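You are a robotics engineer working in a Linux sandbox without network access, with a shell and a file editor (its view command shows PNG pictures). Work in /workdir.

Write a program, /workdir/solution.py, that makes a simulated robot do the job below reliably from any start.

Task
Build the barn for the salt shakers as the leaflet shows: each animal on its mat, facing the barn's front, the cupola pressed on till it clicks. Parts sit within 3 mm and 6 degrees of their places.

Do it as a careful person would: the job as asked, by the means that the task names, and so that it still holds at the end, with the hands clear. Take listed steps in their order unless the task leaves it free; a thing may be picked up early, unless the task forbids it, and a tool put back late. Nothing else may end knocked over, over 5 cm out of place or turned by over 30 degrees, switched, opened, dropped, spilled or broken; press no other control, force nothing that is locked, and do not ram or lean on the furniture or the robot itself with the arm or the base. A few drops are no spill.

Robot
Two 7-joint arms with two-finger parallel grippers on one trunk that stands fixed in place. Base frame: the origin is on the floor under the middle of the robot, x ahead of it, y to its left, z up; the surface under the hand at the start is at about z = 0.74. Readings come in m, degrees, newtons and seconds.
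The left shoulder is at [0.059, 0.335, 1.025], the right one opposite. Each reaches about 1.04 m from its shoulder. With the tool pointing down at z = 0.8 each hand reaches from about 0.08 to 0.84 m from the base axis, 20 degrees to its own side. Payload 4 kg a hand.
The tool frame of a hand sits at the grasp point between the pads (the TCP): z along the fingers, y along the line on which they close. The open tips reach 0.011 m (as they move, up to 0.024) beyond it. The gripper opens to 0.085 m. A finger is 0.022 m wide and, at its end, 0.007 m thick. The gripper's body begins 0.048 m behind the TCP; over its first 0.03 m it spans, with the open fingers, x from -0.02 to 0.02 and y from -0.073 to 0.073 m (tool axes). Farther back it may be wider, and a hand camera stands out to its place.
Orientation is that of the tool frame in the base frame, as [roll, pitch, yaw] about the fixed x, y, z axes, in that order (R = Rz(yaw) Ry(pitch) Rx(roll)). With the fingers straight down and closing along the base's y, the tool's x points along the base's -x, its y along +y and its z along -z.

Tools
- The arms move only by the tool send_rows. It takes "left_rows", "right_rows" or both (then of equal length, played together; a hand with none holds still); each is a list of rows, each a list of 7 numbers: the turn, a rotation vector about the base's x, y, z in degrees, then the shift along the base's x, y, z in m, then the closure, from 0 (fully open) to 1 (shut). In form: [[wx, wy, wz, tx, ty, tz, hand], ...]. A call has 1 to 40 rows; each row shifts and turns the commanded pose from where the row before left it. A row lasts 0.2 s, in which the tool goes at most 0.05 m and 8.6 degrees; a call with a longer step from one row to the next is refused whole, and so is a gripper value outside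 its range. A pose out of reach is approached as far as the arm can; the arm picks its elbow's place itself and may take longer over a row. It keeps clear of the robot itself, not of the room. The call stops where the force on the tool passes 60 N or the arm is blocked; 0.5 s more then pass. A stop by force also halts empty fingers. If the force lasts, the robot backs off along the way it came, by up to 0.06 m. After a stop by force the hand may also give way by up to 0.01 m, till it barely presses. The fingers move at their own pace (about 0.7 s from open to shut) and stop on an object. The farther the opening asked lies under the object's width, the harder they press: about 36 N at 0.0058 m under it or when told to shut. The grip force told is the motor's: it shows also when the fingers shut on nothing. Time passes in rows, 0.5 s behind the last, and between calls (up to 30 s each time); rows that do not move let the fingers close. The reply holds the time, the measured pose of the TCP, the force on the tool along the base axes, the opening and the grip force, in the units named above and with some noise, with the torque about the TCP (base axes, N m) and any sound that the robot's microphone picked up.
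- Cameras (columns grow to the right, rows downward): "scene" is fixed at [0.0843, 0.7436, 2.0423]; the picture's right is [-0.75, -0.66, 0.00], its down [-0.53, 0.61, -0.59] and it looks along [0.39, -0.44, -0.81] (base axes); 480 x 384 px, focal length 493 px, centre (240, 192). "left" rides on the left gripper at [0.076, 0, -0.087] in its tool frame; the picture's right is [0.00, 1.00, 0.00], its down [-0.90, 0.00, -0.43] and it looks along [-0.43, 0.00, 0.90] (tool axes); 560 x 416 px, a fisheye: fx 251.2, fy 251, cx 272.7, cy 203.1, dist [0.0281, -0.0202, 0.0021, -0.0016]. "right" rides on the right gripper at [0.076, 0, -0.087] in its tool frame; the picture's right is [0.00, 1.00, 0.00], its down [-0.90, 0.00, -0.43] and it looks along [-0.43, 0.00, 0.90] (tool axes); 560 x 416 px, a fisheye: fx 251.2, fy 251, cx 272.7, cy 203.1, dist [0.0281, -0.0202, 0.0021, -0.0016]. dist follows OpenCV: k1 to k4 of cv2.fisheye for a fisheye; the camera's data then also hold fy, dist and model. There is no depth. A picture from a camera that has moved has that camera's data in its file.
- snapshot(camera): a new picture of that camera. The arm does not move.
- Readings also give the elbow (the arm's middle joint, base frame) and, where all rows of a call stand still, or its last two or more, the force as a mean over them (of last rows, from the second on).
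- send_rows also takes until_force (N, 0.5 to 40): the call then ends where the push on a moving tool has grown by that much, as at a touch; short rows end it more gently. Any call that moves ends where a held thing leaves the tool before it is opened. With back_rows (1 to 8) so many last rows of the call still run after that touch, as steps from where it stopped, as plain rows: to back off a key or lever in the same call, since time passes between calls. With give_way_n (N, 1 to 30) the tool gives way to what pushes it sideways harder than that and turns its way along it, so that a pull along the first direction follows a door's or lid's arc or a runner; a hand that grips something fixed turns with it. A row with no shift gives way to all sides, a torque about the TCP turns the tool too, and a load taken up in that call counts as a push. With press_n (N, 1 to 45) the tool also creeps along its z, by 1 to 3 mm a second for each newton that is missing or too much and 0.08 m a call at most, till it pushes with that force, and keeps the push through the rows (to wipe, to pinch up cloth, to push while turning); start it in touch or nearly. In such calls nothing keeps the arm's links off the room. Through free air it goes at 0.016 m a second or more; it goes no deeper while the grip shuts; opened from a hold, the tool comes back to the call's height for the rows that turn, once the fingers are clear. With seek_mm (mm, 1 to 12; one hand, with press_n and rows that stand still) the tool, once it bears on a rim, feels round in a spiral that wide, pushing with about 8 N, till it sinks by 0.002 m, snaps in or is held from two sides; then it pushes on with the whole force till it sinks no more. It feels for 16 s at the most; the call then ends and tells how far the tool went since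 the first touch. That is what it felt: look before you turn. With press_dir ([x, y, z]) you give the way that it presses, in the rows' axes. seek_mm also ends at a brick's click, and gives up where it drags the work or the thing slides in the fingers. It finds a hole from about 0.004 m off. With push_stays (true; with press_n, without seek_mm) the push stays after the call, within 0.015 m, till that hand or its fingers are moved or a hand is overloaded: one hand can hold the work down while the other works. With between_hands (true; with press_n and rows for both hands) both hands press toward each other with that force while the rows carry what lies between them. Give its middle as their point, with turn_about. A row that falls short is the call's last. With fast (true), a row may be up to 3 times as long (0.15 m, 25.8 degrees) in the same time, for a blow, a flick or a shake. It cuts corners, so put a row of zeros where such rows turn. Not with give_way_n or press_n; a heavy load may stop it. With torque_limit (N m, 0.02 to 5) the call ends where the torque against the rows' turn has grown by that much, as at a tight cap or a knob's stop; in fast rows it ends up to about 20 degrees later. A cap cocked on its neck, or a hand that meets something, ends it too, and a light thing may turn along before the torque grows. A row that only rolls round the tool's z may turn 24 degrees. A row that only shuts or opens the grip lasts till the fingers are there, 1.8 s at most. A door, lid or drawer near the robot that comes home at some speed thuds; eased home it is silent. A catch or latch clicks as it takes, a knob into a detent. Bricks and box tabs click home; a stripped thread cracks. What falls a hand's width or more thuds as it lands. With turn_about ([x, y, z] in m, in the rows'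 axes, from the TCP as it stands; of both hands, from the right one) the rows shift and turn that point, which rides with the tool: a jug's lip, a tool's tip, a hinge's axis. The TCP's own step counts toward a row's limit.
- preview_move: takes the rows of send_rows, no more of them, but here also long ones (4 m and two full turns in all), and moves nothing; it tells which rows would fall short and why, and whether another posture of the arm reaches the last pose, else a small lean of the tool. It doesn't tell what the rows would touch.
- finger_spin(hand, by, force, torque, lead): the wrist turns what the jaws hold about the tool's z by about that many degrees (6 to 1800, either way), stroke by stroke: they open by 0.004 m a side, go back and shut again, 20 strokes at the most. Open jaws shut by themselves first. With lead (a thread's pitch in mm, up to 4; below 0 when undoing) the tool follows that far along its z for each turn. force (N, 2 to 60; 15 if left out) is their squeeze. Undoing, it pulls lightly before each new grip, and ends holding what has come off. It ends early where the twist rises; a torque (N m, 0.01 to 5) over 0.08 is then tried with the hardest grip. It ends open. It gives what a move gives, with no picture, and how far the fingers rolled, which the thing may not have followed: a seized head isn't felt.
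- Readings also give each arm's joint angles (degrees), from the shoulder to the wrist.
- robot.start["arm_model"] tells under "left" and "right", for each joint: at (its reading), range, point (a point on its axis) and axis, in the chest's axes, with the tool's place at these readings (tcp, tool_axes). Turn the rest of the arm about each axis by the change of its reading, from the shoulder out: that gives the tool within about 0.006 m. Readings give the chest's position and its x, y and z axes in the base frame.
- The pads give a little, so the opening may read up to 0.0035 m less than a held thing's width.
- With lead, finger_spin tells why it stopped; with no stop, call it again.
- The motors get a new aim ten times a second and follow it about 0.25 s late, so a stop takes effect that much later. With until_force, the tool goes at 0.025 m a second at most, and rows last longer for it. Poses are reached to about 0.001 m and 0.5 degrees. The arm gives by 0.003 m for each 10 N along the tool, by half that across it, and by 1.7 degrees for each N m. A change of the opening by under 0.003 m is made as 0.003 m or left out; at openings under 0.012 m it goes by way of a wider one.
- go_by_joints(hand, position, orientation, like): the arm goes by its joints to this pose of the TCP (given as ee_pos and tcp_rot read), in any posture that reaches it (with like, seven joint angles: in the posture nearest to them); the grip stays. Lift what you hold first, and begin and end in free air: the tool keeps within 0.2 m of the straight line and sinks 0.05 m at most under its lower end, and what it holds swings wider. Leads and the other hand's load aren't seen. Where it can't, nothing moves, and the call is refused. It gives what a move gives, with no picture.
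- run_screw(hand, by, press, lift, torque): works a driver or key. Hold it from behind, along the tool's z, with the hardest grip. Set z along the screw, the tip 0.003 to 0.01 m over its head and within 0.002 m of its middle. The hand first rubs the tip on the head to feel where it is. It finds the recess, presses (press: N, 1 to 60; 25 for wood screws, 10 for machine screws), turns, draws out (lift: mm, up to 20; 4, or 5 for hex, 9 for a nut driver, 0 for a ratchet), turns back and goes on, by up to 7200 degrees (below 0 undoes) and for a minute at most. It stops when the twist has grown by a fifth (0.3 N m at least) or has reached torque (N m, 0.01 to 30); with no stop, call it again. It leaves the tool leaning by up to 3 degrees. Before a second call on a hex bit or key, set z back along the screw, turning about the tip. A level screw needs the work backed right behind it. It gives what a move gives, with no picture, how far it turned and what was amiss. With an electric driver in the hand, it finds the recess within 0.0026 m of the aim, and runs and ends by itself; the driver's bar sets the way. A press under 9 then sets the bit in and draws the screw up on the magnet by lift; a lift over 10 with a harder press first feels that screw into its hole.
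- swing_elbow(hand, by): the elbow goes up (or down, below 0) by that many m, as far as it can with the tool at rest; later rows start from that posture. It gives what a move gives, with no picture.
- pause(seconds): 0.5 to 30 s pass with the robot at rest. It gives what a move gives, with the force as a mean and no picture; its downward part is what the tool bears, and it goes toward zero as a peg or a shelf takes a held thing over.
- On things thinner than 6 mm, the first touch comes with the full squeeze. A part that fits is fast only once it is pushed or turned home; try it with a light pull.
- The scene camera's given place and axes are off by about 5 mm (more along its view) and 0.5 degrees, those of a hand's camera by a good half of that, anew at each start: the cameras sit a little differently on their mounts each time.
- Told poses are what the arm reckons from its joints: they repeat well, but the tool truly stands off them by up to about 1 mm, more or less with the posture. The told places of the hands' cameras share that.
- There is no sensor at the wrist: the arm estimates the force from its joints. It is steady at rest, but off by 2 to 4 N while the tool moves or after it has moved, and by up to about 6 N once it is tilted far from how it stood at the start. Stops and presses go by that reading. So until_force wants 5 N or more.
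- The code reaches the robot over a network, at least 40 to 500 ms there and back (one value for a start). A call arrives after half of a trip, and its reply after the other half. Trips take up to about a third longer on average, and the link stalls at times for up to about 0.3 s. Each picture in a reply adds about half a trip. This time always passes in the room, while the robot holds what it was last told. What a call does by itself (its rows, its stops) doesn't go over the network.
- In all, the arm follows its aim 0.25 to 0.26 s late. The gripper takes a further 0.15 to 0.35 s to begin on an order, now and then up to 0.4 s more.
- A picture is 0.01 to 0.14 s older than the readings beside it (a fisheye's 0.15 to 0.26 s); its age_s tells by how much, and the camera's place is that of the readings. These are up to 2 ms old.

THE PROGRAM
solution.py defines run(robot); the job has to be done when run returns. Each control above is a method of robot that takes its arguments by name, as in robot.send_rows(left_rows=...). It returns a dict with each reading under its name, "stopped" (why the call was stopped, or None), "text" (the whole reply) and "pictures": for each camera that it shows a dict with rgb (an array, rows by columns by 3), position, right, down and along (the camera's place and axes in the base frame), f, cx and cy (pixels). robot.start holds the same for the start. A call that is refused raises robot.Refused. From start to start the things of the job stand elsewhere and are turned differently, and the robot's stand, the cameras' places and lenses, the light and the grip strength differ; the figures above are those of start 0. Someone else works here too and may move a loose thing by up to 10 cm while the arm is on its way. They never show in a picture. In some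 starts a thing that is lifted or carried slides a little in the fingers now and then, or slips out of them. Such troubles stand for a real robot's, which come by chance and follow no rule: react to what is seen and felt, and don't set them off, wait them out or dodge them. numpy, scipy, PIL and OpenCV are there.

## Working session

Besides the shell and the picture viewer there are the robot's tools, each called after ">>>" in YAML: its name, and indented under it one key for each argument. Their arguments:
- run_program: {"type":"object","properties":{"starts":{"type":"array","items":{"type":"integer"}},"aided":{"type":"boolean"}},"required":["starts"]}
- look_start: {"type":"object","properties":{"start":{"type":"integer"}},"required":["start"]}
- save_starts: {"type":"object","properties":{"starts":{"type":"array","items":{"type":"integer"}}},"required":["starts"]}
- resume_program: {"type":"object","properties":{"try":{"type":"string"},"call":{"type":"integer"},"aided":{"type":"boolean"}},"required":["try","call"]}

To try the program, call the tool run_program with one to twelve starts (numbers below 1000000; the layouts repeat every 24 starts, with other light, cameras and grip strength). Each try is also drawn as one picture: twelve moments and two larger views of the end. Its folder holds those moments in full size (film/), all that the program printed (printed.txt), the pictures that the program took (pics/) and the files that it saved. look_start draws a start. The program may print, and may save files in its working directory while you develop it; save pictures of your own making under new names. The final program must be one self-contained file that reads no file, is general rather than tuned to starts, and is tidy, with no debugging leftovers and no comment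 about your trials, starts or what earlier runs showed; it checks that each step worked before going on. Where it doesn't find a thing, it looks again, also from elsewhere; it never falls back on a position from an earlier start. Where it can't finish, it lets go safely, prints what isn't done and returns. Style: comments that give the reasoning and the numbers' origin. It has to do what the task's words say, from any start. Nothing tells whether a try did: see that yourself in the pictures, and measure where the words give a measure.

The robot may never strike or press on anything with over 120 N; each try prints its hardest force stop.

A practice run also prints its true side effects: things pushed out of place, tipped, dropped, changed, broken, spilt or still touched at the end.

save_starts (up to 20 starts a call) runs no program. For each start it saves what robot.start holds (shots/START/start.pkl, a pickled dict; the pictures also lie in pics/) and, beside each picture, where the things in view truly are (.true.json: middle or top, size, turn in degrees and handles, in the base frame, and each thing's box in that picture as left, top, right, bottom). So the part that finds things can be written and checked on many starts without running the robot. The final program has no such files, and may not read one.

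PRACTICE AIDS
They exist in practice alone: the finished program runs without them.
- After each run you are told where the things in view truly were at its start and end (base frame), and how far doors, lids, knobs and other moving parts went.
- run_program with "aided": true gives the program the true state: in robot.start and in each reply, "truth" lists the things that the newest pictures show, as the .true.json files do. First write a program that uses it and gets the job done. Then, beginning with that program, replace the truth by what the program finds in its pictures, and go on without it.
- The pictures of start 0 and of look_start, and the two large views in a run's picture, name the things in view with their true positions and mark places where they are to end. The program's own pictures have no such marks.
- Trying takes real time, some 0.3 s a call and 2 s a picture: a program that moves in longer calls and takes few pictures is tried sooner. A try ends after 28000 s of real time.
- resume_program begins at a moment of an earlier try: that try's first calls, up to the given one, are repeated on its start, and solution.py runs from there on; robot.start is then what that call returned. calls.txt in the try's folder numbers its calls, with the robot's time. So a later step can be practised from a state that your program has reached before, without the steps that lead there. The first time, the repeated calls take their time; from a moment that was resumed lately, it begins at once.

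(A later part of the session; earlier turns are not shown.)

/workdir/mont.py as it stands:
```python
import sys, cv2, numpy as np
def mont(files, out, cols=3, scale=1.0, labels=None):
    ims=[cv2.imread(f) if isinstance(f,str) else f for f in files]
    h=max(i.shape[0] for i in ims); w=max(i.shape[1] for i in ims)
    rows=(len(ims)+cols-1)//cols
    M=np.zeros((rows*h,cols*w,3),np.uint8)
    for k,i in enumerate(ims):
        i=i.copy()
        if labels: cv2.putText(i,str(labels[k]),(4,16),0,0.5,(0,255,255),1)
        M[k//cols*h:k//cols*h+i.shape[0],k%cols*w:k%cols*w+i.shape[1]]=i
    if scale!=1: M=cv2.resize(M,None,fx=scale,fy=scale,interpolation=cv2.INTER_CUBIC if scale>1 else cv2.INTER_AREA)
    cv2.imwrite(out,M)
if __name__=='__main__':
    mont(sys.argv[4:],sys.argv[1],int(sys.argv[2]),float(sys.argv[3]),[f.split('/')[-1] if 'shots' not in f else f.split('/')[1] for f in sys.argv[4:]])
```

```bash
cd /workdir; cat src/f_grasps.py
```

```text
# ----------------------------------------------------------------------------
# Grasps, in each thing's own frame.
# ----------------------------------------------------------------------------

FEEL_FROM = 8       # a felt grasp is approached to this height, and from there straight down


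class Grasp(collections.namedtuple("Grasp", "tool width cost up settled", defaults=(None, None))):
    """The tool's pose with the fingers shut on a width. A felt grasp takes a thing by so little that its depth
    is found by touch; `up` is the way out of it. One that tips the thing as it closes turns into `settled`."""

    @property
    def felt(self):
        return self.up is not None

    def ready(self, rise=FEEL_FROM):
        return shifted(self.tool, rise * self.up) if self.felt else self.tool


FROM_ABOVE, ALL_ROUND = range(-90, 91, 15), range(-180, 180, 20)


def bites(centre, width, past, turns=(0,), sides=(0,), leans=FROM_ABOVE, cost=0):
    """Grasps whose fingertips go `past` a centre, closing along y turned by `turns` and tipped by `sides`."""
    return [Grasp(pose(*centre, turn, roll=side) @ pose(pitch=-lean) @ pose(yaw=flip) @ DOWN @ pose(z=past - tip_reach(width)),
                  width, cost + abs(side) / 40 + abs(lean) / 300)
            for turn, side, lean, flip in itertools.product(turns, sides, leans, (0, 180))]


def pinches(top, width, depth, leans, cost=0):
    """Felt grasps that close along x, with the pads' lowest edge at a depth under the level frame `top`
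    and the middle of what they touch right under it. The pads' ends are flat to 7.9 either side;
    as they lean, that middle moves out to their low corner."""
    grasps = []
    for lean, flip in itertools.product(leans, (90, -90)):
        tips = top @ pose(z=-depth, roll=lean) @ pose(y=7.9 * np.sign(lean))
        tips = shifted(tips, -top[:3, 1] * (inv(top) @ tips)[1, 3] * max(1 - abs(lean) / (4.5 * depth), 0))
        grasps.append(Grasp(tips @ pose(yaw=flip) @ DOWN @ pose(z=-tip_reach(width)), width, cost + abs(lean) / 60, top[:3, 2]))
    return grasps


def plate_bites(offsets, heights, thickness):
    """Bites on a plate's faces, with the fingertips down to one of some heights: the first is the firmest."""
    return [grasp for x in offsets for rank, z in enumerate(heights)
            for grasp in bites((x, 0, z + 7), thickness, 7, cost=abs(x) / 100 + 0.3 * rank)]


def tipping_bites(offsets, z, top, thickness):
    """Bites that tip a plate about its foot, as its slots allow, which gains 7 of reach for each degree.
    Tipped about any other line, it would jerk the loose rack and topple its neighbours."""
    return [Grasp(pose(roll=side) @ bite.tool, thickness + 2 * top * math.sin(math.radians(abs(side))),
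                  bite.cost + 0.6 + abs(side) / 6, settled=bite)
            for bite in plate_bites(offsets, (z,), thickness) for side in (-10, -6, 6, 10)]


def vane_pinches(roll):
    """The lying vane's collar is 6.2 over the table. Pads that keep to the stem's side of it leave the arrow free
    for the other hand. Where something stands in their way, the collar's other side or the arrow's ends have to do."""
    return (pinches(pose(z=-5.5, roll=-roll), 12, 6.4, (-8, 0, 8))
            + pinches(pose(z=1, roll=-roll), 12, 5.8, (-32, -20, 20, 32), cost=0.3)
            + pinches(pose(z=5.5, roll=-roll), 12, 4.9, (-8, 0, 8), cost=0.6)
            + pinches(pose(z=ARROW_Z, roll=-roll), 52.2, 2.4, (-10, 0, 10), cost=1.4))


VANE_ROLL = 100         # it lies on its collar and the edge of its arrow
GRASPS = {
    # The base has nothing to hold but the 74.2 between two slots; the fingers go 6.4 into them.
    BASE: [grasp for x in (0, -STALL, STALL) for grasp in
           pinches(pose(x), 74.2, 6.3, range(-36, 37, 6), cost=1.5 * abs(x) / STALL)],
    BACK_WALL: plate_bites((0, -30, 30, -60, 60, -90, 90), (56, 68), 8) + tipping_bites((0, -30, 30, -60, 60), 68, 89, 8),
    END_WALL: plate_bites((0, -18, 18), (62, 72), 8),
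    DIVIDER: plate_bites((0, -14, 14), (22, 35), 8),
    # A gate's faces leave the fingers little room beside the animal. By its ends it is taken from the front, away from the walls.
    GATE: plate_bites((0, -19, 19, -23, 23), (6, 17), 6) + bites((0, -7, 15), 67.6, 9, turns=(90,), leans=(*FROM_ABOVE, -7, 7, -11, 11)),
    GABLE: plate_bites((0,), (72, 82), 6) + tipping_bites((0,), 82, 108.5, 6),
    RAIL: plate_bites((0, -12, 12, -16, 16, -68, 68), (3, 9), 6),
    LOFT: bites((0, 0, 13), 10, 10, turns=(90,)) + bites((0, 0, 16), 10, 8, turns=(90,), cost=0.3)
    + bites((0, 0, 16), 40, 8, cost=0.9),
    ROOF: bites((0, 0, 130), 32, 10, turns=(90,)) + bites((0, 0, 133), 32, 7, turns=(0, 90), cost=0.2)
    + bites((0, 0, 135), 32, 5, turns=(0, 90), cost=0.5),
    # The knuckles stand 32 proud of the pads and the walls only 37 from a mat's middle: outer animals go by the head.
    COW: bites((0, 5, 30.2), 29.5, 12, turns=(90,)) + bites((0, -17.9, 46.4), 23.7, 5, sides=(18,))
    + bites((0, -17.9, 46.4), 23.7, 9, sides=(18,), cost=-0.2),
    PIG: bites((0, 2, 22.8), 30, 15, turns=(90,)) + bites((0, 2, 22.8), 30, 7, turns=(90,), cost=0.3),
    RABBIT: bites((0, -5.7, 66), 19.6, 15, turns=(90,)) + bites((0, -5.7, 66), 19.6, 7, turns=(90,), cost=0.3)
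    + bites((0, -7.5, 59), 5.8, 8, sides=(-15,), cost=0.8),
    HEN: bites((0, -12.8, 54.6), 15.8, 15, turns=(90,)) + bites((0, -12.8, 54.6), 15.8, 7, turns=(90,), cost=0.3),
    OWL: bites((0, 2.5, 27.4), 40.4, 13, turns=(90,)) + bites((0, 2.5, 27.4), 40.4, 5, turns=(90,), cost=0.3)
    + bites((0, 0, 50), 34.7, 3, turns=(90, 60, 120), cost=0.8),
    CUPOLA: bites((0, 0, 23), 32, 16, turns=range(0, 180, 30)),
    # Lying, the vane is taken by its collar; standing, by its stem with the arrow between the pads, or else by the arrow.
    VANE: vane_pinches(VANE_ROLL) + vane_pinches(-VANE_ROLL) + bites((0, 0, 13), 5.4, 5) + bites((-15, 0, ARROW_Z), 3, 8, cost=1.5)
    + bites((-19, 0, ARROW_Z), 3, 6, cost=1.7) + bites((17, 0, ARROW_Z), 3, 7, cost=2),
}


def edge_pinches(spots, thickness):
    """A plate that lies flat is taken by two opposite edges, at spots (x, z, width, turn from the plate's x)."""
    return [grasp for (x, z, width, turn), side in itertools.product(spots, (1, -1)) for grasp in
            pinches(pose(x, side * thickness / 2, z, roll=-90 * side) @ pose(yaw=turn), width, thickness, (-20, 0, 20))]


def rim_bites(spots, thickness):
    """A plate that leans on something is taken by whichever edge stands free, at spots (x, z)."""
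    return [grasp for x, z in spots for grasp in bites((x, 0, z), thickness, 6, leans=ALL_ROUND, cost=0.5)]


def clasps(shape, centre):
    """Bites from all sides on a rounded thing, wherever the pads meet it at nearly opposite points."""
    grasps, skin = [], shape.skin(2.5)
    for bite in bites(centre, OPEN, 6, range(0, 180, 45), range(-60, 91, 30), ALL_ROUND):
        tips = bite.tool @ pose(z=tip_reach(OPEN))
        points = apply(inv(tips), skin)
        points = points[(np.abs(points[:, 0]) < 11) & (points[:, 2] < 0)]
        low, high = points[:, 1].min(), points[:, 1].max()
        a, b = points[points[:, 1] < low + 1].mean(0), points[points[:, 1] > high - 1].mean(0)
        askew, width = angle(b - a, (0, 1, 0)), high - low
        # Within 15 degrees the pads hold even if their friction is only 0.3.
        if askew < 15 and width < 72 and max(a[2], b[2]) < -2:
            grasps.append(Grasp(tips @ pose(y=(low + high) / 2, z=-tip_reach(width)), width, 0.5 + askew / 15))
    return grasps


@functools.lru_cache(maxsize=None)
def spare_grasps(shape):
    """More grasps, for a thing that has fallen. Plates wider than the hand have only their tabs to pinch."""
    if shape in (*ANIMALS.values(), CUPOLA):
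        return clasps(shape, shape.skin(2.5).mean(0))
    return {
        BACK_WALL: edge_pinches([(x, -13, 30, 0) for x in (-STALL, STALL)], 8)
        + rim_bites([(-116, 45), (116, 45), (0, 12), (0, 77)], 8),
        END_WALL: edge_pinches([(0, z, 72, 0) for z in (30, 45)], 8) + rim_bites([(-24, 45), (24, 45), (0, 4)], 8),
        DIVIDER: edge_pinches([(0, z, 72, 0) for z in (12, 25)], 8) + rim_bites([(-24, 25), (24, 25), (0, 4)], 8),
        GATE: edge_pinches([(0, 12, 67.6, 0), (-27, 14, 28, 90), (27, 14, 28, 90)], 6) + rim_bites([(-22, 14), (22, 14), (0, 2)], 6),
        GABLE: edge_pinches([(x, -13, 30, 0) for x in (-50, 50)], 6) + rim_bites([(-70, 35), (70, 35), (0, 12)], 6),
        RAIL: edge_pinches([(x, 11, 22, 90) for x in (0, -77, 77)], 6) + rim_bites([(-73, 11), (73, 11), (0, 8)], 6),
        LOFT: [grasp for x, y in ((-126, 0), (126, 0), (0, -39), (0, 39)) for grasp in
               bites((x, y, -6), LOFT_THICK, 6, sides=(90,), leans=ALL_ROUND, cost=-1.5)],
        ROOF: [grasp for x in (-EAVE_X, EAVE_X) for y in (-36, 0, 36) for grasp in
               bites((x, y, 6), 16, 3, turns=(90,), leans=ALL_ROUND, cost=0.5)],
        VANE: rim_bites([(-20, ARROW_Z), (18, ARROW_Z)], 3),
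    }.get(shape, [])


# ----------------------------------------------------------------------------
# The choice of hand and grasp.
# ----------------------------------------------------------------------------

Access = collections.namedtuple("Access", "opening margin retreat")
# A hand's share of a carry: it takes the thing to the goal with this index, or to a meeting, where it hands it over.
Plan = collections.namedtuple("Plan", "cost hand grasp goal meeting then", defaults=(None, None))

CLEAR = 16          # lifted by this, a part's tabs (10) are well out of their slots
HOVER = 26          # and from this height they still clear them after a slide in the fingers
LEAST_GAP = 1.5     # three times what a close look errs by


def bare_hand(tool, width):
    return [(gripper(round(width)), tool), (WRIST, tool)]


def access(name, T, grasp, room):
    """How the fingers best get to and from a grasp on a thing at T, or None: their opening, the
    least gap on the way, and how far back along the tool the hand is free to open fully."""
    tool, itself = T @ grasp.ready(), Room([] if name == "base" else [(SHAPES[name], T)])

    def hand(width, back):
        return bare_hand(tool @ pose(z=-back), width)
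    # Shut to within 2 of the thing on either side, the fingers must not have met another part of it yet.
    if not (itself.clears(hand(grasp.width + 4, 0), 1) and room.clears(hand(grasp.width, 0), 0)):
        return None
    margin, opening = 0, None
    # Under 13 the gripper would open by way of a wider opening. The base's slots leave 1 of play a side.
    for width in (76.3,) if name == "base" else np.clip(grasp.width + np.array([7, 10, 14, 20]), 13, OPEN):
        way = [part for back in (0, 8, 18, 30, 45) for part in hand(width, back)]
        least = itself.gap(way, room.gap(way, 8))
        if least > margin:
            margin, opening = least, width
    retreat = next((back for back in (70, 90, 120) if opening and room.clears(hand(OPEN, back), 15)), None)
    return Access(opening, margin, retreat) if retreat else None


def tightness(way, least=LEAST_GAP):
    return (max(7 - way.margin, 0) / 4) ** 2 if way and way.margin > least else math.inf


def effort(arm, tool):
    """What speaks against working with the tool there: little ease, or much lean."""
    lean = angle(tool[:3, 2], (0, 0, -1))
    if lean > 66 or arm.ease(tool) < 0:
        return math.inf
    ease = min(arm.ease(tool), arm.ease(raised(tool, 30)), arm.ease(tool @ pose(z=-70)) + 0.1)
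    return 1 - ease + (lean / 50) ** 2 if ease >= 0 else math.inf


def hover(name, goal, room):
    """Where a thing waits over its goal: a little to one side if it would else brush past a neighbour."""
    def clearance(T):
        return room.gap([(SHAPES[name], T)], 5.5)
    return max((raised(goal, HOVER) @ pose(x, y) for x, y in ((0, 0), (0, -7), (7, 0), (-7, 0), (0, 7))), key=clearance)


class Carry:
    """The ways to carry a thing from its start to one of some goals. A holder has it in its fingers already."""

    def __init__(self, hands, name, start, goals, room, grasps=None, holder=None, least=LEAST_GAP):
        self.hands, self.name, self.start, self.goals, self.room, self.holder = hands, name, start, goals, room, holder
        self.grasps = ([holder.grasp._replace(up=None)] if holder else []) + (grasps or GRASPS[SHAPES[name]])
        self.tightness = functools.lru_cache(maxsize=None)(lambda index, number: tightness(
            access(name, start if number is None else goals[number], self.grasps[index], room), least))

    def takings(self):
        """(cost, grasp's index, hand) wherever a hand reaches a grasp at the start."""
        if self.holder:
            yield 0, 0, self.holder
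            return
        for (index, grasp), hand in itertools.product(enumerate(self.grasps), self.hands):
            tool = self.start @ grasp.tool
            cost = grasp.cost + effort(hand.arm, tool)
            if cost < math.inf:
                # Stretched farther than 815, an arm may be blocked when it tries to raise the base's 5 N.
                yield cost + 4 * (self.name == "base" and norm((tool[:3, 3] - hand.arm.shoulder)[:2]) > 815), index, hand

    def passable(self, hand, grasp, start, end):
        body = functools.partial(hand.body, width=grasp.width, load=(SHAPES[self.name], inv(grasp.tool)))
        return hand.arm.route(start @ grasp.tool, end @ grasp.tool, body, self.room, LOADED_GAP) is not None

    def direct(self):
        """The best plan for one hand, or None."""
        options = [(cost + effort(hand.arm, goal @ self.grasps[index].tool), index, number, hand)
                   for cost, index, hand in self.takings() for number, goal in enumerate(self.goals)]
        best, plan = math.inf, None
        for cost, index, number, hand in sorted(options, key=lambda option: option[0]):
            if cost >= best:
                break
            cost += self.tightness(index, None)
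            if cost < best and cost + self.tightness(index, number) < best and self.passable(
                    hand, self.grasps[index], raised(self.start, CLEAR), hover(self.name, self.goals[number], self.room)):
                best = cost + self.tightness(index, number)
                plan = Plan(best, hand, self.grasps[index], number)
        return plan

    def relayed(self, spots):
        """A plan in which one hand picks the thing up and the other takes it over above one of some spots, or None."""
        puttings = [(grasp.cost + effort(hand.arm, goal @ grasp.tool), index, number, hand)
                    for index, grasp in enumerate(self.grasps) if not (grasp.felt or grasp.settled)
                    for number, goal in enumerate(self.goals) for hand in self.hands]

        def best(options, tight):
            reached = sorted((option for option in options if option[0] < math.inf), key=lambda option: option[0])
            rated = ((option[0] + tight(*option[1:-1]), *option[1:]) for option in reached[:400])
            return list(itertools.islice((option for option in rated if option[0] < math.inf), 80))
        pairs = []
        for (taking, first, giver), (putting, second, number, taker) in itertools.product(
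                best(self.takings(), lambda index: self.tightness(index, None)), best(puttings, self.tightness)):
            # The wrists need some 65 degrees between them; beyond 125 the tools would have to lean too far.
            spread = angle(self.grasps[first].tool[:3, 2], self.grasps[second].tool[:3, 2])
            if giver is not taker and 65 < spread < 125:
                pairs.append((taking + putting + (spread / 70) ** 2, first, second, number, giver, taker))
        crowding = functools.lru_cache(maxsize=None)(lambda i, j: self.crowding(self.grasps[i], self.grasps[j]))
        roomy = ((cost + crowding(first, second), first, second, *rest)
                 for cost, first, second, *rest in sorted(pairs, key=lambda pair: pair[0])[:600])
        roomy = itertools.islice((pair for pair in roomy if pair[0] < math.inf), 40)
        for cost, first, second, number, giver, taker in sorted(roomy, key=lambda pair: pair[0]):
            plan = Plan(cost, giver, self.grasps[first], number, None, Plan(cost, taker, self.grasps[second], number))
            meeting = self.meeting(plan, spots)
            if meeting is not None:
                return plan._replace(meeting=meeting)
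        return None

    def crowding(self, given, taken):
        """What speaks against both hands holding the thing at once: one has to get in, and the other out."""
        cost = tightness(access(self.name, np.eye(4), taken, Room(bare_hand(given.tool, given.width))))
        if cost == math.inf:
            return cost
        return cost + tightness(access(self.name, np.eye(4), given._replace(up=None), Room(bare_hand(taken.tool, taken.width))))

    def meeting(self, plan, spots):
        """The thing's pose for a handover: low over free table, with each hand coming down from its own side."""
        shares, shape = (plan, plan.then), SHAPES[self.name]
        a, b = (share.grasp.tool[:3, 2] for share in shares)
        up, leftward = -unit(a + b), plan.hand.arm.sign * unit(b - a)
        square = inv(frame(shape.middle, np.c_[np.cross(leftward, up), leftward, up]))
        options = []
        for yaw, pitch, roll in itertools.product((0, -30, 30, -60, 60), (0, -25), (0, -20, 20)):
            turned = pose(yaw=yaw, pitch=pitch, roll=roll) @ square
            lowest = TABLE_Z - apply(turned, shape.corners)[:, 2].min()
            for (crowded, x, y), high in itertools.product(spots, (70, 140, 230)):
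                T = shifted(turned, (x, y, lowest + high))
                cost = crowded / 2 + high / 150 + effort(plan.hand.arm, T @ plan.grasp.tool)
                if cost < math.inf:
                    options.append((cost + effort(plan.then.hand.arm, T @ plan.then.grasp.tool), len(options), T))
        for _, _, T in sorted(option for option in options if option[0] < math.inf)[:150]:
            there, back = ([share.hand.body(T @ share.grasp.tool @ pose(z=-by), OPEN) for share in shares] for by in (0, 70))
            if (self.room.clears([(shape, T), *there[0], *there[1], *back[0], *back[1]], LOADED_GAP)
                    and Room(there[0][2:]).clears(there[1], 40) and Room(there[1][2:]).clears(there[0], 40)
                    and self.passable(plan.hand, plan.grasp, raised(self.start, CLEAR), T)
                    and self.passable(plan.then.hand, plan.then.grasp, T, hover(self.name, self.goals[plan.goal], self.room))):
                return T
        return None
```

```bash
cd /workdir; cat dev/lab.py; cat dev/overlay.py; for s in 69 73; do echo == $s; grep -v "   \. " runs/023_start$s/log.txt | cut -c1-150 | grep -n -A12 DROP | head -50; done
```

```text
"dev helpers on top of the src pieces"
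import glob,pickle,json,sys,time,os
os.environ.setdefault('OMP_NUM_THREADS','1'); os.environ.setdefault('OPENBLAS_NUM_THREADS','1')
sys.path.insert(0,'/workdir')
for _f in sorted(glob.glob('/workdir/src/*.py')): exec(compile(open(_f).read(),_f,'exec'))
from mont import mont
np.set_printoptions(precision=2,suppress=True,linewidth=200)
def told_cam(c):
    R=np.array([c['right'],c['down'],c['along']]).T; U,_,V=np.linalg.svd(R)
    return frame(np.array(c['position'])*1000,U@V)
def d6(d): return frame(d[:3],spin(np.array(d[3:6],float)))
def to6(T): return np.r_[T[:3,3],Rotation.from_matrix(T[:3,:3]).as_rotvec(degrees=True)]
def survey_pics(n): return pickle.load(open(glob.glob(f'/workdir/runs/00[89]_start{n}/shots.pkl')[0],'rb'))
def shots(r): return pickle.load(open(f'/workdir/runs/{r}/shots.pkl','rb'))
def xyy(T): return np.array([*T[:3,3],heading(T)])
def view_of(pic,target,half,n):
    o=pic.camera[:3,3]; d=norm(target-o); p=2*half/d/n
    return View(aimed(o,np.array(target,float)),p,-p*(n-1)/2,-p*(n-1)/2,n,n)
def outline(view,things):
    col,near,own=draw(view,things)
    l=np.log(col+10); e=np.zeros(near.shape,bool)
    e[:,1:]|=(np.abs(l[:,1:]-l[:,:-1]).max(2)>0.07)|(np.abs(near[:,1:]-near[:,:-1])>0.02*near[:,1:]); e[1:]|=(np.abs(l[1:]-l[:-1]).max(2)>0.07)|(np.abs(near[1:]-near[:-1])>0.02*near[1:])
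    return e,col
def overlay(pic,things,target,half,n=300,gamma=0.8,view=None,both=False,alpha=0.6):
    v=view or view_of(pic,target,half,n); rgb,_=v.take(pic); im=np.clip(255*(np.maximum(rgb,0)/255)**gamma,0,255)
    e,col=outline(v,things+pic.riders); raw=im.copy(); im[e]=im[e]*(1-alpha)+alpha*np.array([0,255,255])
    if both: im=np.vstack([raw,np.clip(255*(col/255)**gamma,0,255),im]) if both==2 else np.vstack([raw,im])
    return np.uint8(im[...,::-1])
def shape_fit(build,p0,sig,views,iters=6,times=2,verbose=True,step=None,blur=1.15,freeze=None):
    """build(p,k) -> (things, others, picture) for view k. views: list of View. sig: prior sd per parameter"""
    p=np.array(p0,float); sig=np.array(sig,float); free=np.flatnonzero(sig)
    step=np.minimum(sig*0.3,np.where(sig>=8,2.0,0.3)) if step is None else np.array(step,float)
    def rend(p,k,full=False):
        th,ot,pic,v=build(p,k,views[k]); col,near,own=draw(v.finer(times),th+ot)
        e=edges(cv2.resize(col,(v.width,v.height),interpolation=cv2.INTER_AREA),blur)
        if not full: return e
        own=cv2.resize(own,(v.width,v.height),interpolation=cv2.INTER_NEAREST_EXACT); near=cv2.resize(near,(v.width,v.height),interpolation=cv2.INTER_NEAREST_EXACT)
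        mine=(own>=0)&(own<len(th)); rgb,inside=v.take(pic); sp=cv2.dilate(near*mine,np.ones((7,7),np.uint8))
        return e,edges(rgb,0.8),(sp>0)&~grown(~inside|((near*~mine>1.04*sp)&(sp>0)),3)
    for it in range(iters):
        H=np.zeros((len(free),)*2); g=np.zeros(len(free)); S=np.zeros(3)
        for k in range(len(views)):
            e,s,m=rend(p,k,True); B=lambda a:cv2.GaussianBlur(a,(0,0),2.5)
            es,ee,ss=B((e*s).sum(2)),B((e*e).sum(2)),B((s*s).sum(2))
            gain=np.clip(es/(ee+0.02),0,1.3); w=1/(0.1+np.maximum(ss-gain*es,0)); m&=ee>0.05
            gw=(gain*np.sqrt(w))[m][:,None]; r=((s-gain[...,None]*e)[m]*np.sqrt(w[m])[:,None]).ravel()
            S+=[(e*s)[m].sum(),(e*e)[m].sum(),(s*s)[m].sum()]
            J=np.zeros((len(free),len(r)),np.float32)
            for j,i in enumerate(free):
                if freeze and freeze(i,k): continue
                a=p.copy(); a[i]+=step[i]; b=p.copy(); b[i]-=step[i]
                J[j]=((rend(a,k)-rend(b,k))[m]*gw).ravel()/(2*step[i])
            H+=J@J.T; g+=J@r
        H=H/60+np.diag(1/sig[free]**2); g=g/60-(p-p0)[free]/sig[free]**2
        d=np.linalg.solve(H,g); d=np.clip(d*1.2,-4*step[free],4*step[free]); p[free]+=d
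        if verbose: print(it,'score %.3f'%(S[0]/np.sqrt(S[1]*S[2])),'max step %.2f'%np.abs(d/step[free]).max(),flush=True)
    sd=np.zeros(len(p)); sd[free]=np.sqrt(np.diag(np.linalg.inv(H)))
    return p,sd
I4=np.eye(4); DOWN=pose(pitch=180)
CAL=pickle.load(open('/workdir/dev/calib.pkl','rb'))
CAL[(15,'right')]=np.load('/workdir/dev/c15r.npy')[:6]
def mk(c,n,blur=0.8):
    T=told_cam(c); w=c.get('width',0.0852)*1000; w=OPEN if w>84 else round(w)
    return Picture(c,T@d6(CAL[(n,c['hand'])]),[(gripper(w),T@inv(MOUNT))],blur)
def truth(S):
    o={}
    for c in S:
        for t in c.get('truth') or []:
            if t not in o.setdefault(t['name'],[]): o[t['name']].append(t)
    return o
def tpose(t,z): return pose(t['centre'][0]*1000,t['centre'][1]*1000,z,t['yaw'])
import re
class Snip:
    "source with «value» or «value|sd» marks; the snippet must set PARTS=[(shape,pose)..]"
    def __init__(s,src):
        s.bits=re.split('«(.*?)»',src); m=[b.split('|') for b in s.bits[1::2]]
        s.p=np.array([float(a[0]) for a in m]); s.sig=np.array([float(a[1]) if len(a)>1 else 2. for a in m]); s.cache={}
    def text(s,p,nd=None,marks=False):
        b=list(s.bits)
        f=lambda v:repr(float(v)) if nd is None else ('%g'%(round(v,nd)+0))
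        b[1::2]=[('«%s|%g»'%(f(v),g) if marks else f(v)) for v,g in zip(p,s.sig)]
        return ''.join(b)
    def make(s,p=None):
        p=s.p if p is None else p; k=p.tobytes()
        if k not in s.cache:
            if len(s.cache)>400: s.cache.clear()
            env=dict(globals()); exec(s.text(p),env); s.cache[k]=env['PARTS']
        return s.cache[k]
def snip_fit(sn,pics,poses,views,others=None,iters=4,times=2,blur=1.1):
    def build(p,k,v): return [(s,poses[k]@q) for s,q in sn.make(p)],(others[k] if others else [])+pics[k].riders,pics[k],v
    sn.p,sd=shape_fit(build,sn.p,sn.sig,views,iters=iters,times=times,blur=blur); return sd
def auto_view(pic,parts,T,c=1): return Match(pic,[(s,T@q) for s,q in parts],[],c).view
def colours(pics,things_k,views):
    "median seen colour for each drawn colour, relative to the table/ref"
    acc={}
    for p,th,v in zip(pics,things_k,views):
        col,near,own=draw(v,th+p.riders); flat=draw(v,[(Shape(*s.solids,shaded=False),T) for s,T in th]+p.riders)[0]; rgb,ins=v.take(p)
        key=(flat@[65536,256,1]).astype(int)
        for k in np.unique(key):
            m=cv2.erode(np.uint8((key==k)&ins),np.ones((2,2),np.uint8))>0
            if m.sum()>3: acc.setdefault(k,[]).append(rgb[m]/(col[m]/flat[m]))
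    return {(k>>16,(k>>8)&255,k&255):np.median(np.concatenate(v),0) for k,v in acc.items()}
def model_fit(name,pics,T0,rounds=2,freedom=(30,30,1,.5,.5,30),iters=2,times=1,others=None,joint=False,show=None):
    sn=Snip(open(f'/workdir/dev/s_{name}.txt').read())
    for r in range(rounds):
        if joint: poses=[fit(sn.make(),T0,pics,others or [],freedom=freedom).pose]*len(pics)
        else: poses=[fit(sn.make(),T0,[p],others or [],freedom=freedom).pose for p in pics]
        views=[auto_view(p,sn.make(),T) for p,T in zip(pics,poses)]
        sd=snip_fit(sn,pics,poses,views,others=[others]*len(pics) if others else None,iters=iters,times=times)
    print(sn.text(sn.p,1)); print(sd); print(np.mean([xyy(T) for T in poses],0),np.std([xyy(T) for T in poses],0))
    open(f'/workdir/dev/s_{name}.out','w').write(sn.text(sn.p,2,True))
    th=[[(s,T@q) for s,q in sn.make()]+(others or []) for T in poses]
    c=colours(pics,th,views)
    for k,v in c.items(): print(tuple(map(int,k)),v.round())
    return sn,poses,th
def pix_ray(p,u,v):
    L=p.lens; x=(u+.5-L['cx'])/L['f']; y=(v+.5-L['cy'])/L['fy']; td=math.hypot(x,y); t=td
    for _ in range(8): t=td/np.polyval([*L['dist'][::-1],1],t*t)
    return p.camera[:3,:3]@[math.sin(t)*x/td,math.sin(t)*y/td,math.cos(t)]
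def triang(obs):
    A=np.zeros((3,3)); b=np.zeros(3)
    for p,u,v in obs: d=pix_ray(p,u,v); P=np.eye(3)-np.outer(d,d); A+=P; b+=P@p.camera[:3,3]
    return np.linalg.solve(A,b)
def planar(p,T,w,h,res=0.25,step=10):
    "picture of the x-z plane of T"
    u=(np.arange(int(w/res))+.5)*res-w/2; v=h-(np.arange(int(h/res))+.5)*res
    P=np.dstack(np.broadcast_arrays(u[None],0*u[None],v[:,None])); U,V,ins=p.pixels(apply(inv(p.camera)@T,P))
    im=np.uint8(np.clip(255*(np.maximum(cv2.remap(p.rgb,U,V,cv2.INTER_CUBIC),0)/255)**.8,0,255))[...,::-1].copy()
    for x in range(-int(w/2/step)*step,int(w/2)+1,step):
        for z in range(0,h,step): cv2.drawMarker(im,(int((x+w/2)/res),int((h-z)/res)),(255,255,0),cv2.MARKER_CROSS,5 if x%50 or z%50 else 13,1)
    return im
def layout(n):
    o=pickle.load(open(f'/workdir/dev/layouts/{n}.pkl','rb'))
    if n==2: o['vane']=pose(721,290,746.2,-114)@pose(0,8,roll=100)
    if n in(3,4,8,16): del o['leaflet']
    o['loft'][2,3]=740+LOFT_THICK
    for k,v in RACK_PLACES.items(): o[k]=o['rack']@pose(*v)
    return o
def topmap(o,res=4,extra=()):
    H=20000; v=View(frame((650,0,740+H),np.array([[0,-1,0],[-1,0,0],[0,0,-1.]])),res/H,-700/H,-450/H,int(1400/res),int(900/res))
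    im=np.uint8(np.clip(draw(v,[(SHAPES[k],T) for k,T in o.items()]+list(extra))[0][...,::-1],0,255)).copy()
    px=lambda x,y:(int((700-y)/res),int((1100-x)/res))
    for s in(1,-1): cv2.circle(im,px(59,335*s),int(720/res),(255,0,0),1)
    for x in range(300,1100,100): cv2.line(im,px(x,10),px(x,-10),(0,0,0),1+(x==500))
    return im
def mosaic(pics,res=4,z=740):
    X,Y=np.meshgrid(1250-res*np.arange(int(1150/res)),850-res*np.arange(int(1700/res)),indexing='ij'); P=np.dstack([X,Y,0*X+z]); out=np.zeros((*X.shape,3),np.float32); best=np.full(X.shape,1e9)
    for p in pics:
        L=apply(inv(p.camera),P); u,v,ins=p.pixels(L); d=np.linalg.norm(L,axis=2)+400*((v>225)&(abs(u-273)>40)|(v>330)); m=ins&(d<best)
        out[m]=cv2.remap(p.rgb,u,v,cv2.INTER_LINEAR)[m]; best[m]=d[m]
    im=np.uint8(np.clip(out[...,::-1],0,255)).copy()
    for x in range(200,1300,100):
        for y in range(-800,900,100): cv2.circle(im,(int((850-y)/res),int((1250-x)/res)),1+(x==500 or y==0),(255,255,0),-1)
    return im
def devrun(r): return pickle.load(open(f'/workdir/runs/{r}/dev.pkl','rb'))
def load_pic(r,meta):
    (n,side),cam,tool,w,op,ow=meta; f=picfile(r,n); assert side in f
    d=json.load(open(f[:-3]+'json')); d['rgb']=cv2.imread(f)[...,::-1]
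    p=Picture(d,cam,[(gripper(round(w)),tool),(gripper(round(ow)),op),(WRIST,op)]); p.n=(n,side); return p
def event(r,kind,name,k=0):
    e=[e for e in devrun(r)['events'] if e['kind']==kind and e['name']==name][k]
    sc=Scene(); sc.poses,sc.supports=e['poses'],e['supports']
    return e,sc,[load_pic(r,m) for m in e['pics']]

def picfile(r,n):
    calls=[int(l.split()[0]) for l in open(f'/workdir/runs/{r}/calls.txt') if 'snapshot' in l]
    fs=sorted((f for f in glob.glob(f'/workdir/runs/{r}/pics/*.png') if '/000_' not in f),key=lambda f:int(os.path.basename(f).split('_')[0]))
    return dict(zip(calls[::-1],fs[::-1]))[n]
def run_fit(src,names,runs,kinds=('measure',),maxpics=16,rounds=2,iters=2,freedom=(2,2,2,1.5,1.5,1.5),pick=None):
    "refit a shape's parameters on the pictures of measure events"
    sn=Snip(src); pics=[];poses=[];others=[]
    for r in runs:
        for e in devrun(r)['events']:
            if e['kind'] in kinds and e['name'] in names and (pick is None or pick(e)):
                sc=Scene(); sc.poses,sc.supports=e['poses'],e['supports']
                for m in e['pics']: pics.append(load_pic(r,m)); poses.append(e['T']); others.append(sc.things([e['name']]))
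    idx=np.linspace(0,len(pics)-1,min(maxpics,len(pics))).round().astype(int); pics,poses,others=([a[i] for i in idx] for a in (pics,poses,others))
    for _ in range(rounds):
        poses=[fit(sn.make(),T,[p],o,freedom=freedom,levels=(3,1.7,1)).pose for p,T,o in zip(pics,poses,others)]
        views=[auto_view(p,sn.make(),T) for p,T in zip(pics,poses)]
        sd=snip_fit(sn,pics,poses,views,others=others,iters=iters,times=1)
    print(sn.text(sn.p,1)); print(sd)
    return sn,pics,poses,others
def ev(r,n,kind,k=0):
    e=[e for e in devrun(r)['events'] if e['n']==n and e['kind']==kind][k]
    sc=Scene(); sc.poses,sc.supports=e['poses'],e['supports']
    return e,sc,[load_pic(r,m) for m in e['pics']]
def pairs(P,things,c,half=50,n=210,gain=1.3):
    ims=[]
    for p in P:
        f=n/2/half*norm(c-p.camera[:3,3]); v=View(aimed(p.camera[:3,3],c),1/f,-n/2/f,-n/2/f,n,n)
        ims.append(np.vstack([v.take(p)[0]*gain,draw(v,things+p.riders)[0]]))
    return np.uint8(np.clip(np.hstack(ims)[...,::-1],0,255))
def builder(r,key,k=0):
    "a Builder in the state of a checkpoint, without a robot"
    c=devrun(r)['ckpt']; st=pickle.loads([v for kk,v in c.items() if kk[1]==key][k])
    class R: start={f'{s}_{k}':v for s in('left','right') for k,v in {'ee_pos':[.4,.4,1.1],'tcp_rot':[180,0,180],'width':.085,'joint angles':[0]*7}.items()}
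    b=Builder(R); b.scene.__dict__.update(st['scene']); b.__dict__.update(st['own'])
    for h,d in zip(b.hands,st['hands']): h.__dict__.update(d); h.grasp=h.grasp and Grasp(*h.grasp)
    return b


# ---- development overlay ----
import pickle, base64, traceback, time as _time
np.set_printoptions(precision=1, suppress=True, linewidth=250)
_D = dict(n=0, t=0.0, truth={}, events=[], ckpt={}, f=None, b=None, pres=[])
def _log(*a):
    print('%4d %6.1f' % (_D['n'], _D['t']), *a, file=_D['f'], flush=True)
def _six(T): return np.r_[T[:3, 3], Rotation.from_matrix(T[:3, :3]).as_rotvec(degrees=True)]
def _xyy(T): return np.array([*T[:3, 3], heading(T)])
class _Spy:
    def __init__(s, r): s._r = r; s.start = r.start; s.Refused = r.Refused
    def __getattr__(s, k):
        f = getattr(s._r, k)
        def g(**a):
            try: r = f(**a)
            except s._r.Refused as e: _D['n'] += 1; _log('REFUSED', k, e); raise
            _D['n'] += 1; _D['t'] = r.get('time', _D['t'])
            for t in r.get('truth') or []: _D['truth'].setdefault(t['name'], []).append((_D['n'], np.array(t['centre']) * 1000, t.get('yaw')))
            if k == 'snapshot': r['pictures'][a['camera']]['n'] = (_D['n'], a['camera']); return r
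            h = 'left' if 'left_rows' in a or a.get('hand') == 'left' else 'right'
            extra = [l for l in r['text'].splitlines() if not l.startswith(('left_', 'right_', 'time', 'chest')) and l.strip() and 'joints allow' not in l]
            _log('   .', h[0], k if k != 'send_rows' else len(a[h + '_rows']), {x: y for x, y in a.items() if x in ('until_force', 'press_n', 'seek_mm')} or '', np.array(r[h + '_ee_pos']) * 1000,
                 'F', np.array(r[h + '_ft_force']), 'w%.1f' % (r[h + '_width'] * 1000), 'q', np.round(r[h + '_joint angles']).astype(int), ' | '.join(extra)[:300])
            return r
        return g
def _wrap(cls, name, after=None, before=None):
    old = getattr(cls, name)
    def new(self, *a, **k):
        c = before(self, *a, **k) if before else None
        try: r = old(self, *a, **k)
        except Setback as e: _log('!!', name, e); raise
        if after: after(self, r, c, *a, **k)
        return r
    setattr(cls, name, new)
_presence = presence
def presence(*a, **k):
    p = _presence(*a, **k); _D['pres'].append(p); return p
_hp = Hand.picture
def _picture(self, shot=None):
    shot = shot or self.snapshot(); p = _hp(self, shot); p.n = shot[0].get('n'); o = _D['b'].other(self)
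    p.meta = (p.n, p.camera, shot[1], self.width, o.pose, o.width); return p
Hand.picture = _picture
def _event(kind, name, T, pictures, **more):
    b = _D['b']; _D['events'].append(dict(kind=kind, name=name, T=T, n=_D['n'], pics=[p.meta for p in pictures], poses=dict(b.scene.poses), supports=dict(b.scene.supports), loads=[(h.load, h.pose @ h.held) for h in b.hands if h.load], **more))
def _refit(s, r, T0, name, pictures, *a, **k):
    _log('refit', name, r, 'p%.2f' % _D['pres'][-1], 'moved', _xyy(inv(T0) @ s.poses[name]), 'at', _xyy(s.poses[name])); _event('refit', name, T0, pictures)
_wrap(Scene, 'refit', _refit, lambda s, name, *a, **k: s.poses[name])
_wrap(Scene, 'shows', lambda s, r, c, name, *a: _log('shows', name, r, 'p%.2f' % _D['pres'][-1]))
def _search(s, r, c, name, pictures, centre, reach, *a):
    _log('search', name, a, 'p%.2f' % r[0], None if r[1] is None else (_xyy(r[1]), r[1][2, :3]), 'cpu %.0f' % (_time.process_time() - c)); _event('search', name, r[1], pictures)
for _m in ('search', 'search_fallen'): _wrap(Scene, _m, _search, lambda *a: _time.process_time())
_wrap(Scene, 'take_stock', None, lambda s, name, pictures, reach: _event('stock', name, s.poses[name], pictures))
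def _guess(s, name, guesses, pictures):
    T = next((h.pose @ h.held for h in s.hands if h.load == name), guesses[0]); _event('guess', name, T, pictures); return T
def _measure(s, r, c, name, guesses, pictures, support, *a):
    r = r[1]
    rel = _six(inv(s.scene.poses['base'] @ STEPS[name].places[0]) @ r) if support else ''
    _log('measure', name, 'views', [p.n[0] for p in pictures], 'p%.2f' % _D['pres'][-1], 'shift', _six(inv(c) @ r), 'rel', rel); _event('measure', name, r, pictures)
_wrap(Looker, 'measure', _measure, lambda s, name, guesses, pictures, *a: _guess(s, name, guesses, pictures))
_wrap(Handler, 'lower', lambda s, r, c, h, tool, *a: _log('lower', r, 'above %.1f' % (h.pose - tool)[2, 3]))
def _grip(s, name, where, hand, grasp, way):
    _log('GRIP', name, hand.side, 'tip', apply(grasp.tool, (0, 0, tip_reach(grasp.width))), 'w %.1f' % grasp.width, 'lean %.0f' % angle((where() @ grasp.tool)[:3, 2], (0, 0, -1)), 'open %.0f margin %.1f' % way[:2])
_wrap(Handler, 'grip', None, _grip)
_wrap(Handler, 'plan', lambda s, r, c, name, goals, **k: _log('plan', name, r and ('%.1f' % r.cost, r.hand.side, r.then and r.meeting[:3, 3]), k or '', 'cpu %.0f' % (_time.process_time() - c)), lambda *a, **k: _time.process_time())
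_wrap(Handler, 'recover', None, lambda s, e: (_log('!!!!! RECOVER', s.job, e), _checkpoint(s, 'recover', e)))
def _state(b):
    hands = [{k: tuple(v) if k == 'grasp' and v else v for k, v in h.__dict__.items() if k not in ('link', 'arm')} for h in b.hands]
    return dict(scene=b.scene.__dict__, hands=hands, own={k: v for k, v in b.__dict__.items() if k not in ('link', 'hands', 'scene', 'errand') and not callable(v)}, clicks=b.link.clicks)
def _save():
    pickle.dump({k: _D[k] for k in ('truth', 'events', 'ckpt')}, open('dev.pkl', 'wb'))
def _checkpoint(s, key, e=None):
    st = _state(s)
    if isinstance(e, Missing): st['missing'] = (e.name, e.last)
    _D['ckpt'].setdefault((_D['n'], key), pickle.dumps(st)); _save()
def _job(title):
    def before(s, *a):
        key = a[0] if a else title
        if not (a and key in s.scene.poses and s.in_place(key)):
            if key == _STOP: raise SystemExit
            _checkpoint(s, key); _log('=====', key)
    return before
_DROPS = None
_send = Hand.send
def _dropping(self, path, **o):
    if self.load and _D.get('drop') is not None and 'press_n' not in o and not _D['b'].other(self).load:
        d = np.cumsum([apart(A, B)[0] for A, B in zip([self.aim, *path], path)])
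        if d[-1] > _D['drop']:
            k = int(np.argmax(d > _D['drop'])); _D['drop'] = None; _log('DROP', self.load, 'at', (path[k] @ self.held)[:3, 3])
            if k > 30: _send(self, path[:k - 10]); path, k = path[k - 10:], 10
            part = (path + [path[-1]] * 3)[:k + 3]; wide = max(0, 1 - (self.width + 12) / OPEN)
            rows = [[*turn_between(A, B), *(B[:3, 3] - A[:3, 3]) / 1000, 1 if i < k else wide] for i, (A, B) in enumerate(zip([self.aim, *part], part))]
            for r in (rows, [[0] * 6 + [1]]): self.link.call('send_rows', **{self.side + '_rows': np.array(r, float).tolist()})
            self.aim = self.pose; self.check_load(part); raise Setback('drop failed')
        _D['drop'] -= d[-1]
    return _send(self, path, **o)
Hand.send = _dropping
def _arm_drop(s, r, c, name, *a):
    _D['drop'] = None
    if _DROPS and name not in _D['seen'] and _D['rng'].random() < _DROPS.get(name, _DROPS.get('*', 0)): _D['drop'] = _D['rng'].uniform(10, 320)
    _D['seen'].add(name)
_wrap(Handler, 'take', _arm_drop)
_RESUME = None
_STOP = None
_TEST = None
def run(robot):
    _D['f'] = open('log.txt', 'w'); t0 = _time.process_time()
    b = _D['b'] = Builder(_Spy(robot)); _D['seen'] = set(); _D['rng'] = np.random.default_rng(int(sum(p['rgb'].sum() for p in robot.start.get('pictures', {}).values())))
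    for m in ('lay_base', 'fit_in', 'click_on'): _wrap(Builder, m, None, _job(m))
    if _RESUME:
        (n, key), blob = pickle.loads(base64.b64decode(_RESUME)); st = pickle.loads(blob); _D['n'] = n
        b.scene.__dict__.update(st['scene']); b.__dict__.update(st['own']); b.link.clicks = st['clicks']
        for h, d in zip(b.hands, st['hands']): h.__dict__.update(d); h.grasp = h.grasp and Grasp(*h.grasp)
        if 'left_ee_pos' not in robot.start: b.link.call('pause', seconds=0.5)
        if 'missing' in st:
            def first():
                del b.assemble; raise Missing(st['missing'][0], 'resumed', st['missing'][1])
            b.assemble = first
    if _TEST: exec(_TEST, globals() | dict(b=b))
    try: b.build()
    except SystemExit: pass
    except Exception: print(traceback.format_exc()[-600:]); _log(traceback.format_exc())
    _save(); print('calls', _D['n'], 't %.0f' % _D['t'], 'cpu %.0f' % (_time.process_time() - t0))
== 69
82: 148  394.7 DROP pig at [395.5  74.9 783.4]
83- 150  397.8 !! fit_in the pig has slipped out of the fingers
84- 150  397.8 !!!!! RECOVER pig the pig has slipped out of the fingers
85- 161  424.1 shows owl True p0.79
86- 161  424.1 shows vane True p0.83
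87- 161  424.1 shows back wall True p0.85
88- 161  424.1 shows left end wall True p0.88
89- 161  424.1 search pig ([],) p0.33 (array([280.7,  42.3, 740. , 167.6]), array([0., 0., 1.])) cpu 2
90- 161  424.1 search pig ((), []) p-0.00 (array([393.5,  64.9, 773.1,  -0.9]), array([0.1, 0. , 1. ])) cpu 0
91- 161  424.1 search pig ((1,), []) p0.40 (array([300.4,  42.2, 751.6, -91.4]), array([1. , 0.1, 0. ])) cpu 8
92- 161  424.1 search pig ((2, 3), []) p0.00 (array([284.8,  26.7, 748.4,  27.6]), array([-0.8, -0.6, -0.1])) cpu 16
93- 167  467.6 shows owl True p0.80
94- 167  467.6 shows vane True p0.81
== 73
18:  27  100.9 DROP cow at [ 552.7 -141.1  856.6]
19-  29  108.4 !! lay_base the cow has slipped out of the fingers
20-  29  108.4 !!!!! RECOVER base the cow has slipped out of the fingers
21-  39  137.4 shows loft True p0.83
22-  39  137.4 shows owl True p0.83
23-  39  137.4 shows hen True p0.83
24-  39  137.4 search cow ([],) p0.23 (array([ 548.1, -137.5,  740. ,  -32.7]), array([0., 0., 1.])) cpu 1
25-  39  137.4 search cow ((), []) p0.00 (array([ 551.9, -147. ,  862.7,   89.3]), array([-0.1, -0.1,  1. ])) cpu 0
26-  39  137.4 search cow ((1,), []) p0.32 (array([ 552.9, -163.9,  752.6, -103. ]), array([1. , 0.1, 0.1])) cpu 7
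27-  39  137.4 search cow ((2, 3), []) p0.26 (array([ 535.5, -147.1,  761. , -122.1]), array([ 0.8, -0.6, -0.1])) cpu 16
28-  47  185.4 shows loft True p0.82
29-  47  185.4 shows owl True p0.84
30-  47  185.4 shows hen True p0.82
```

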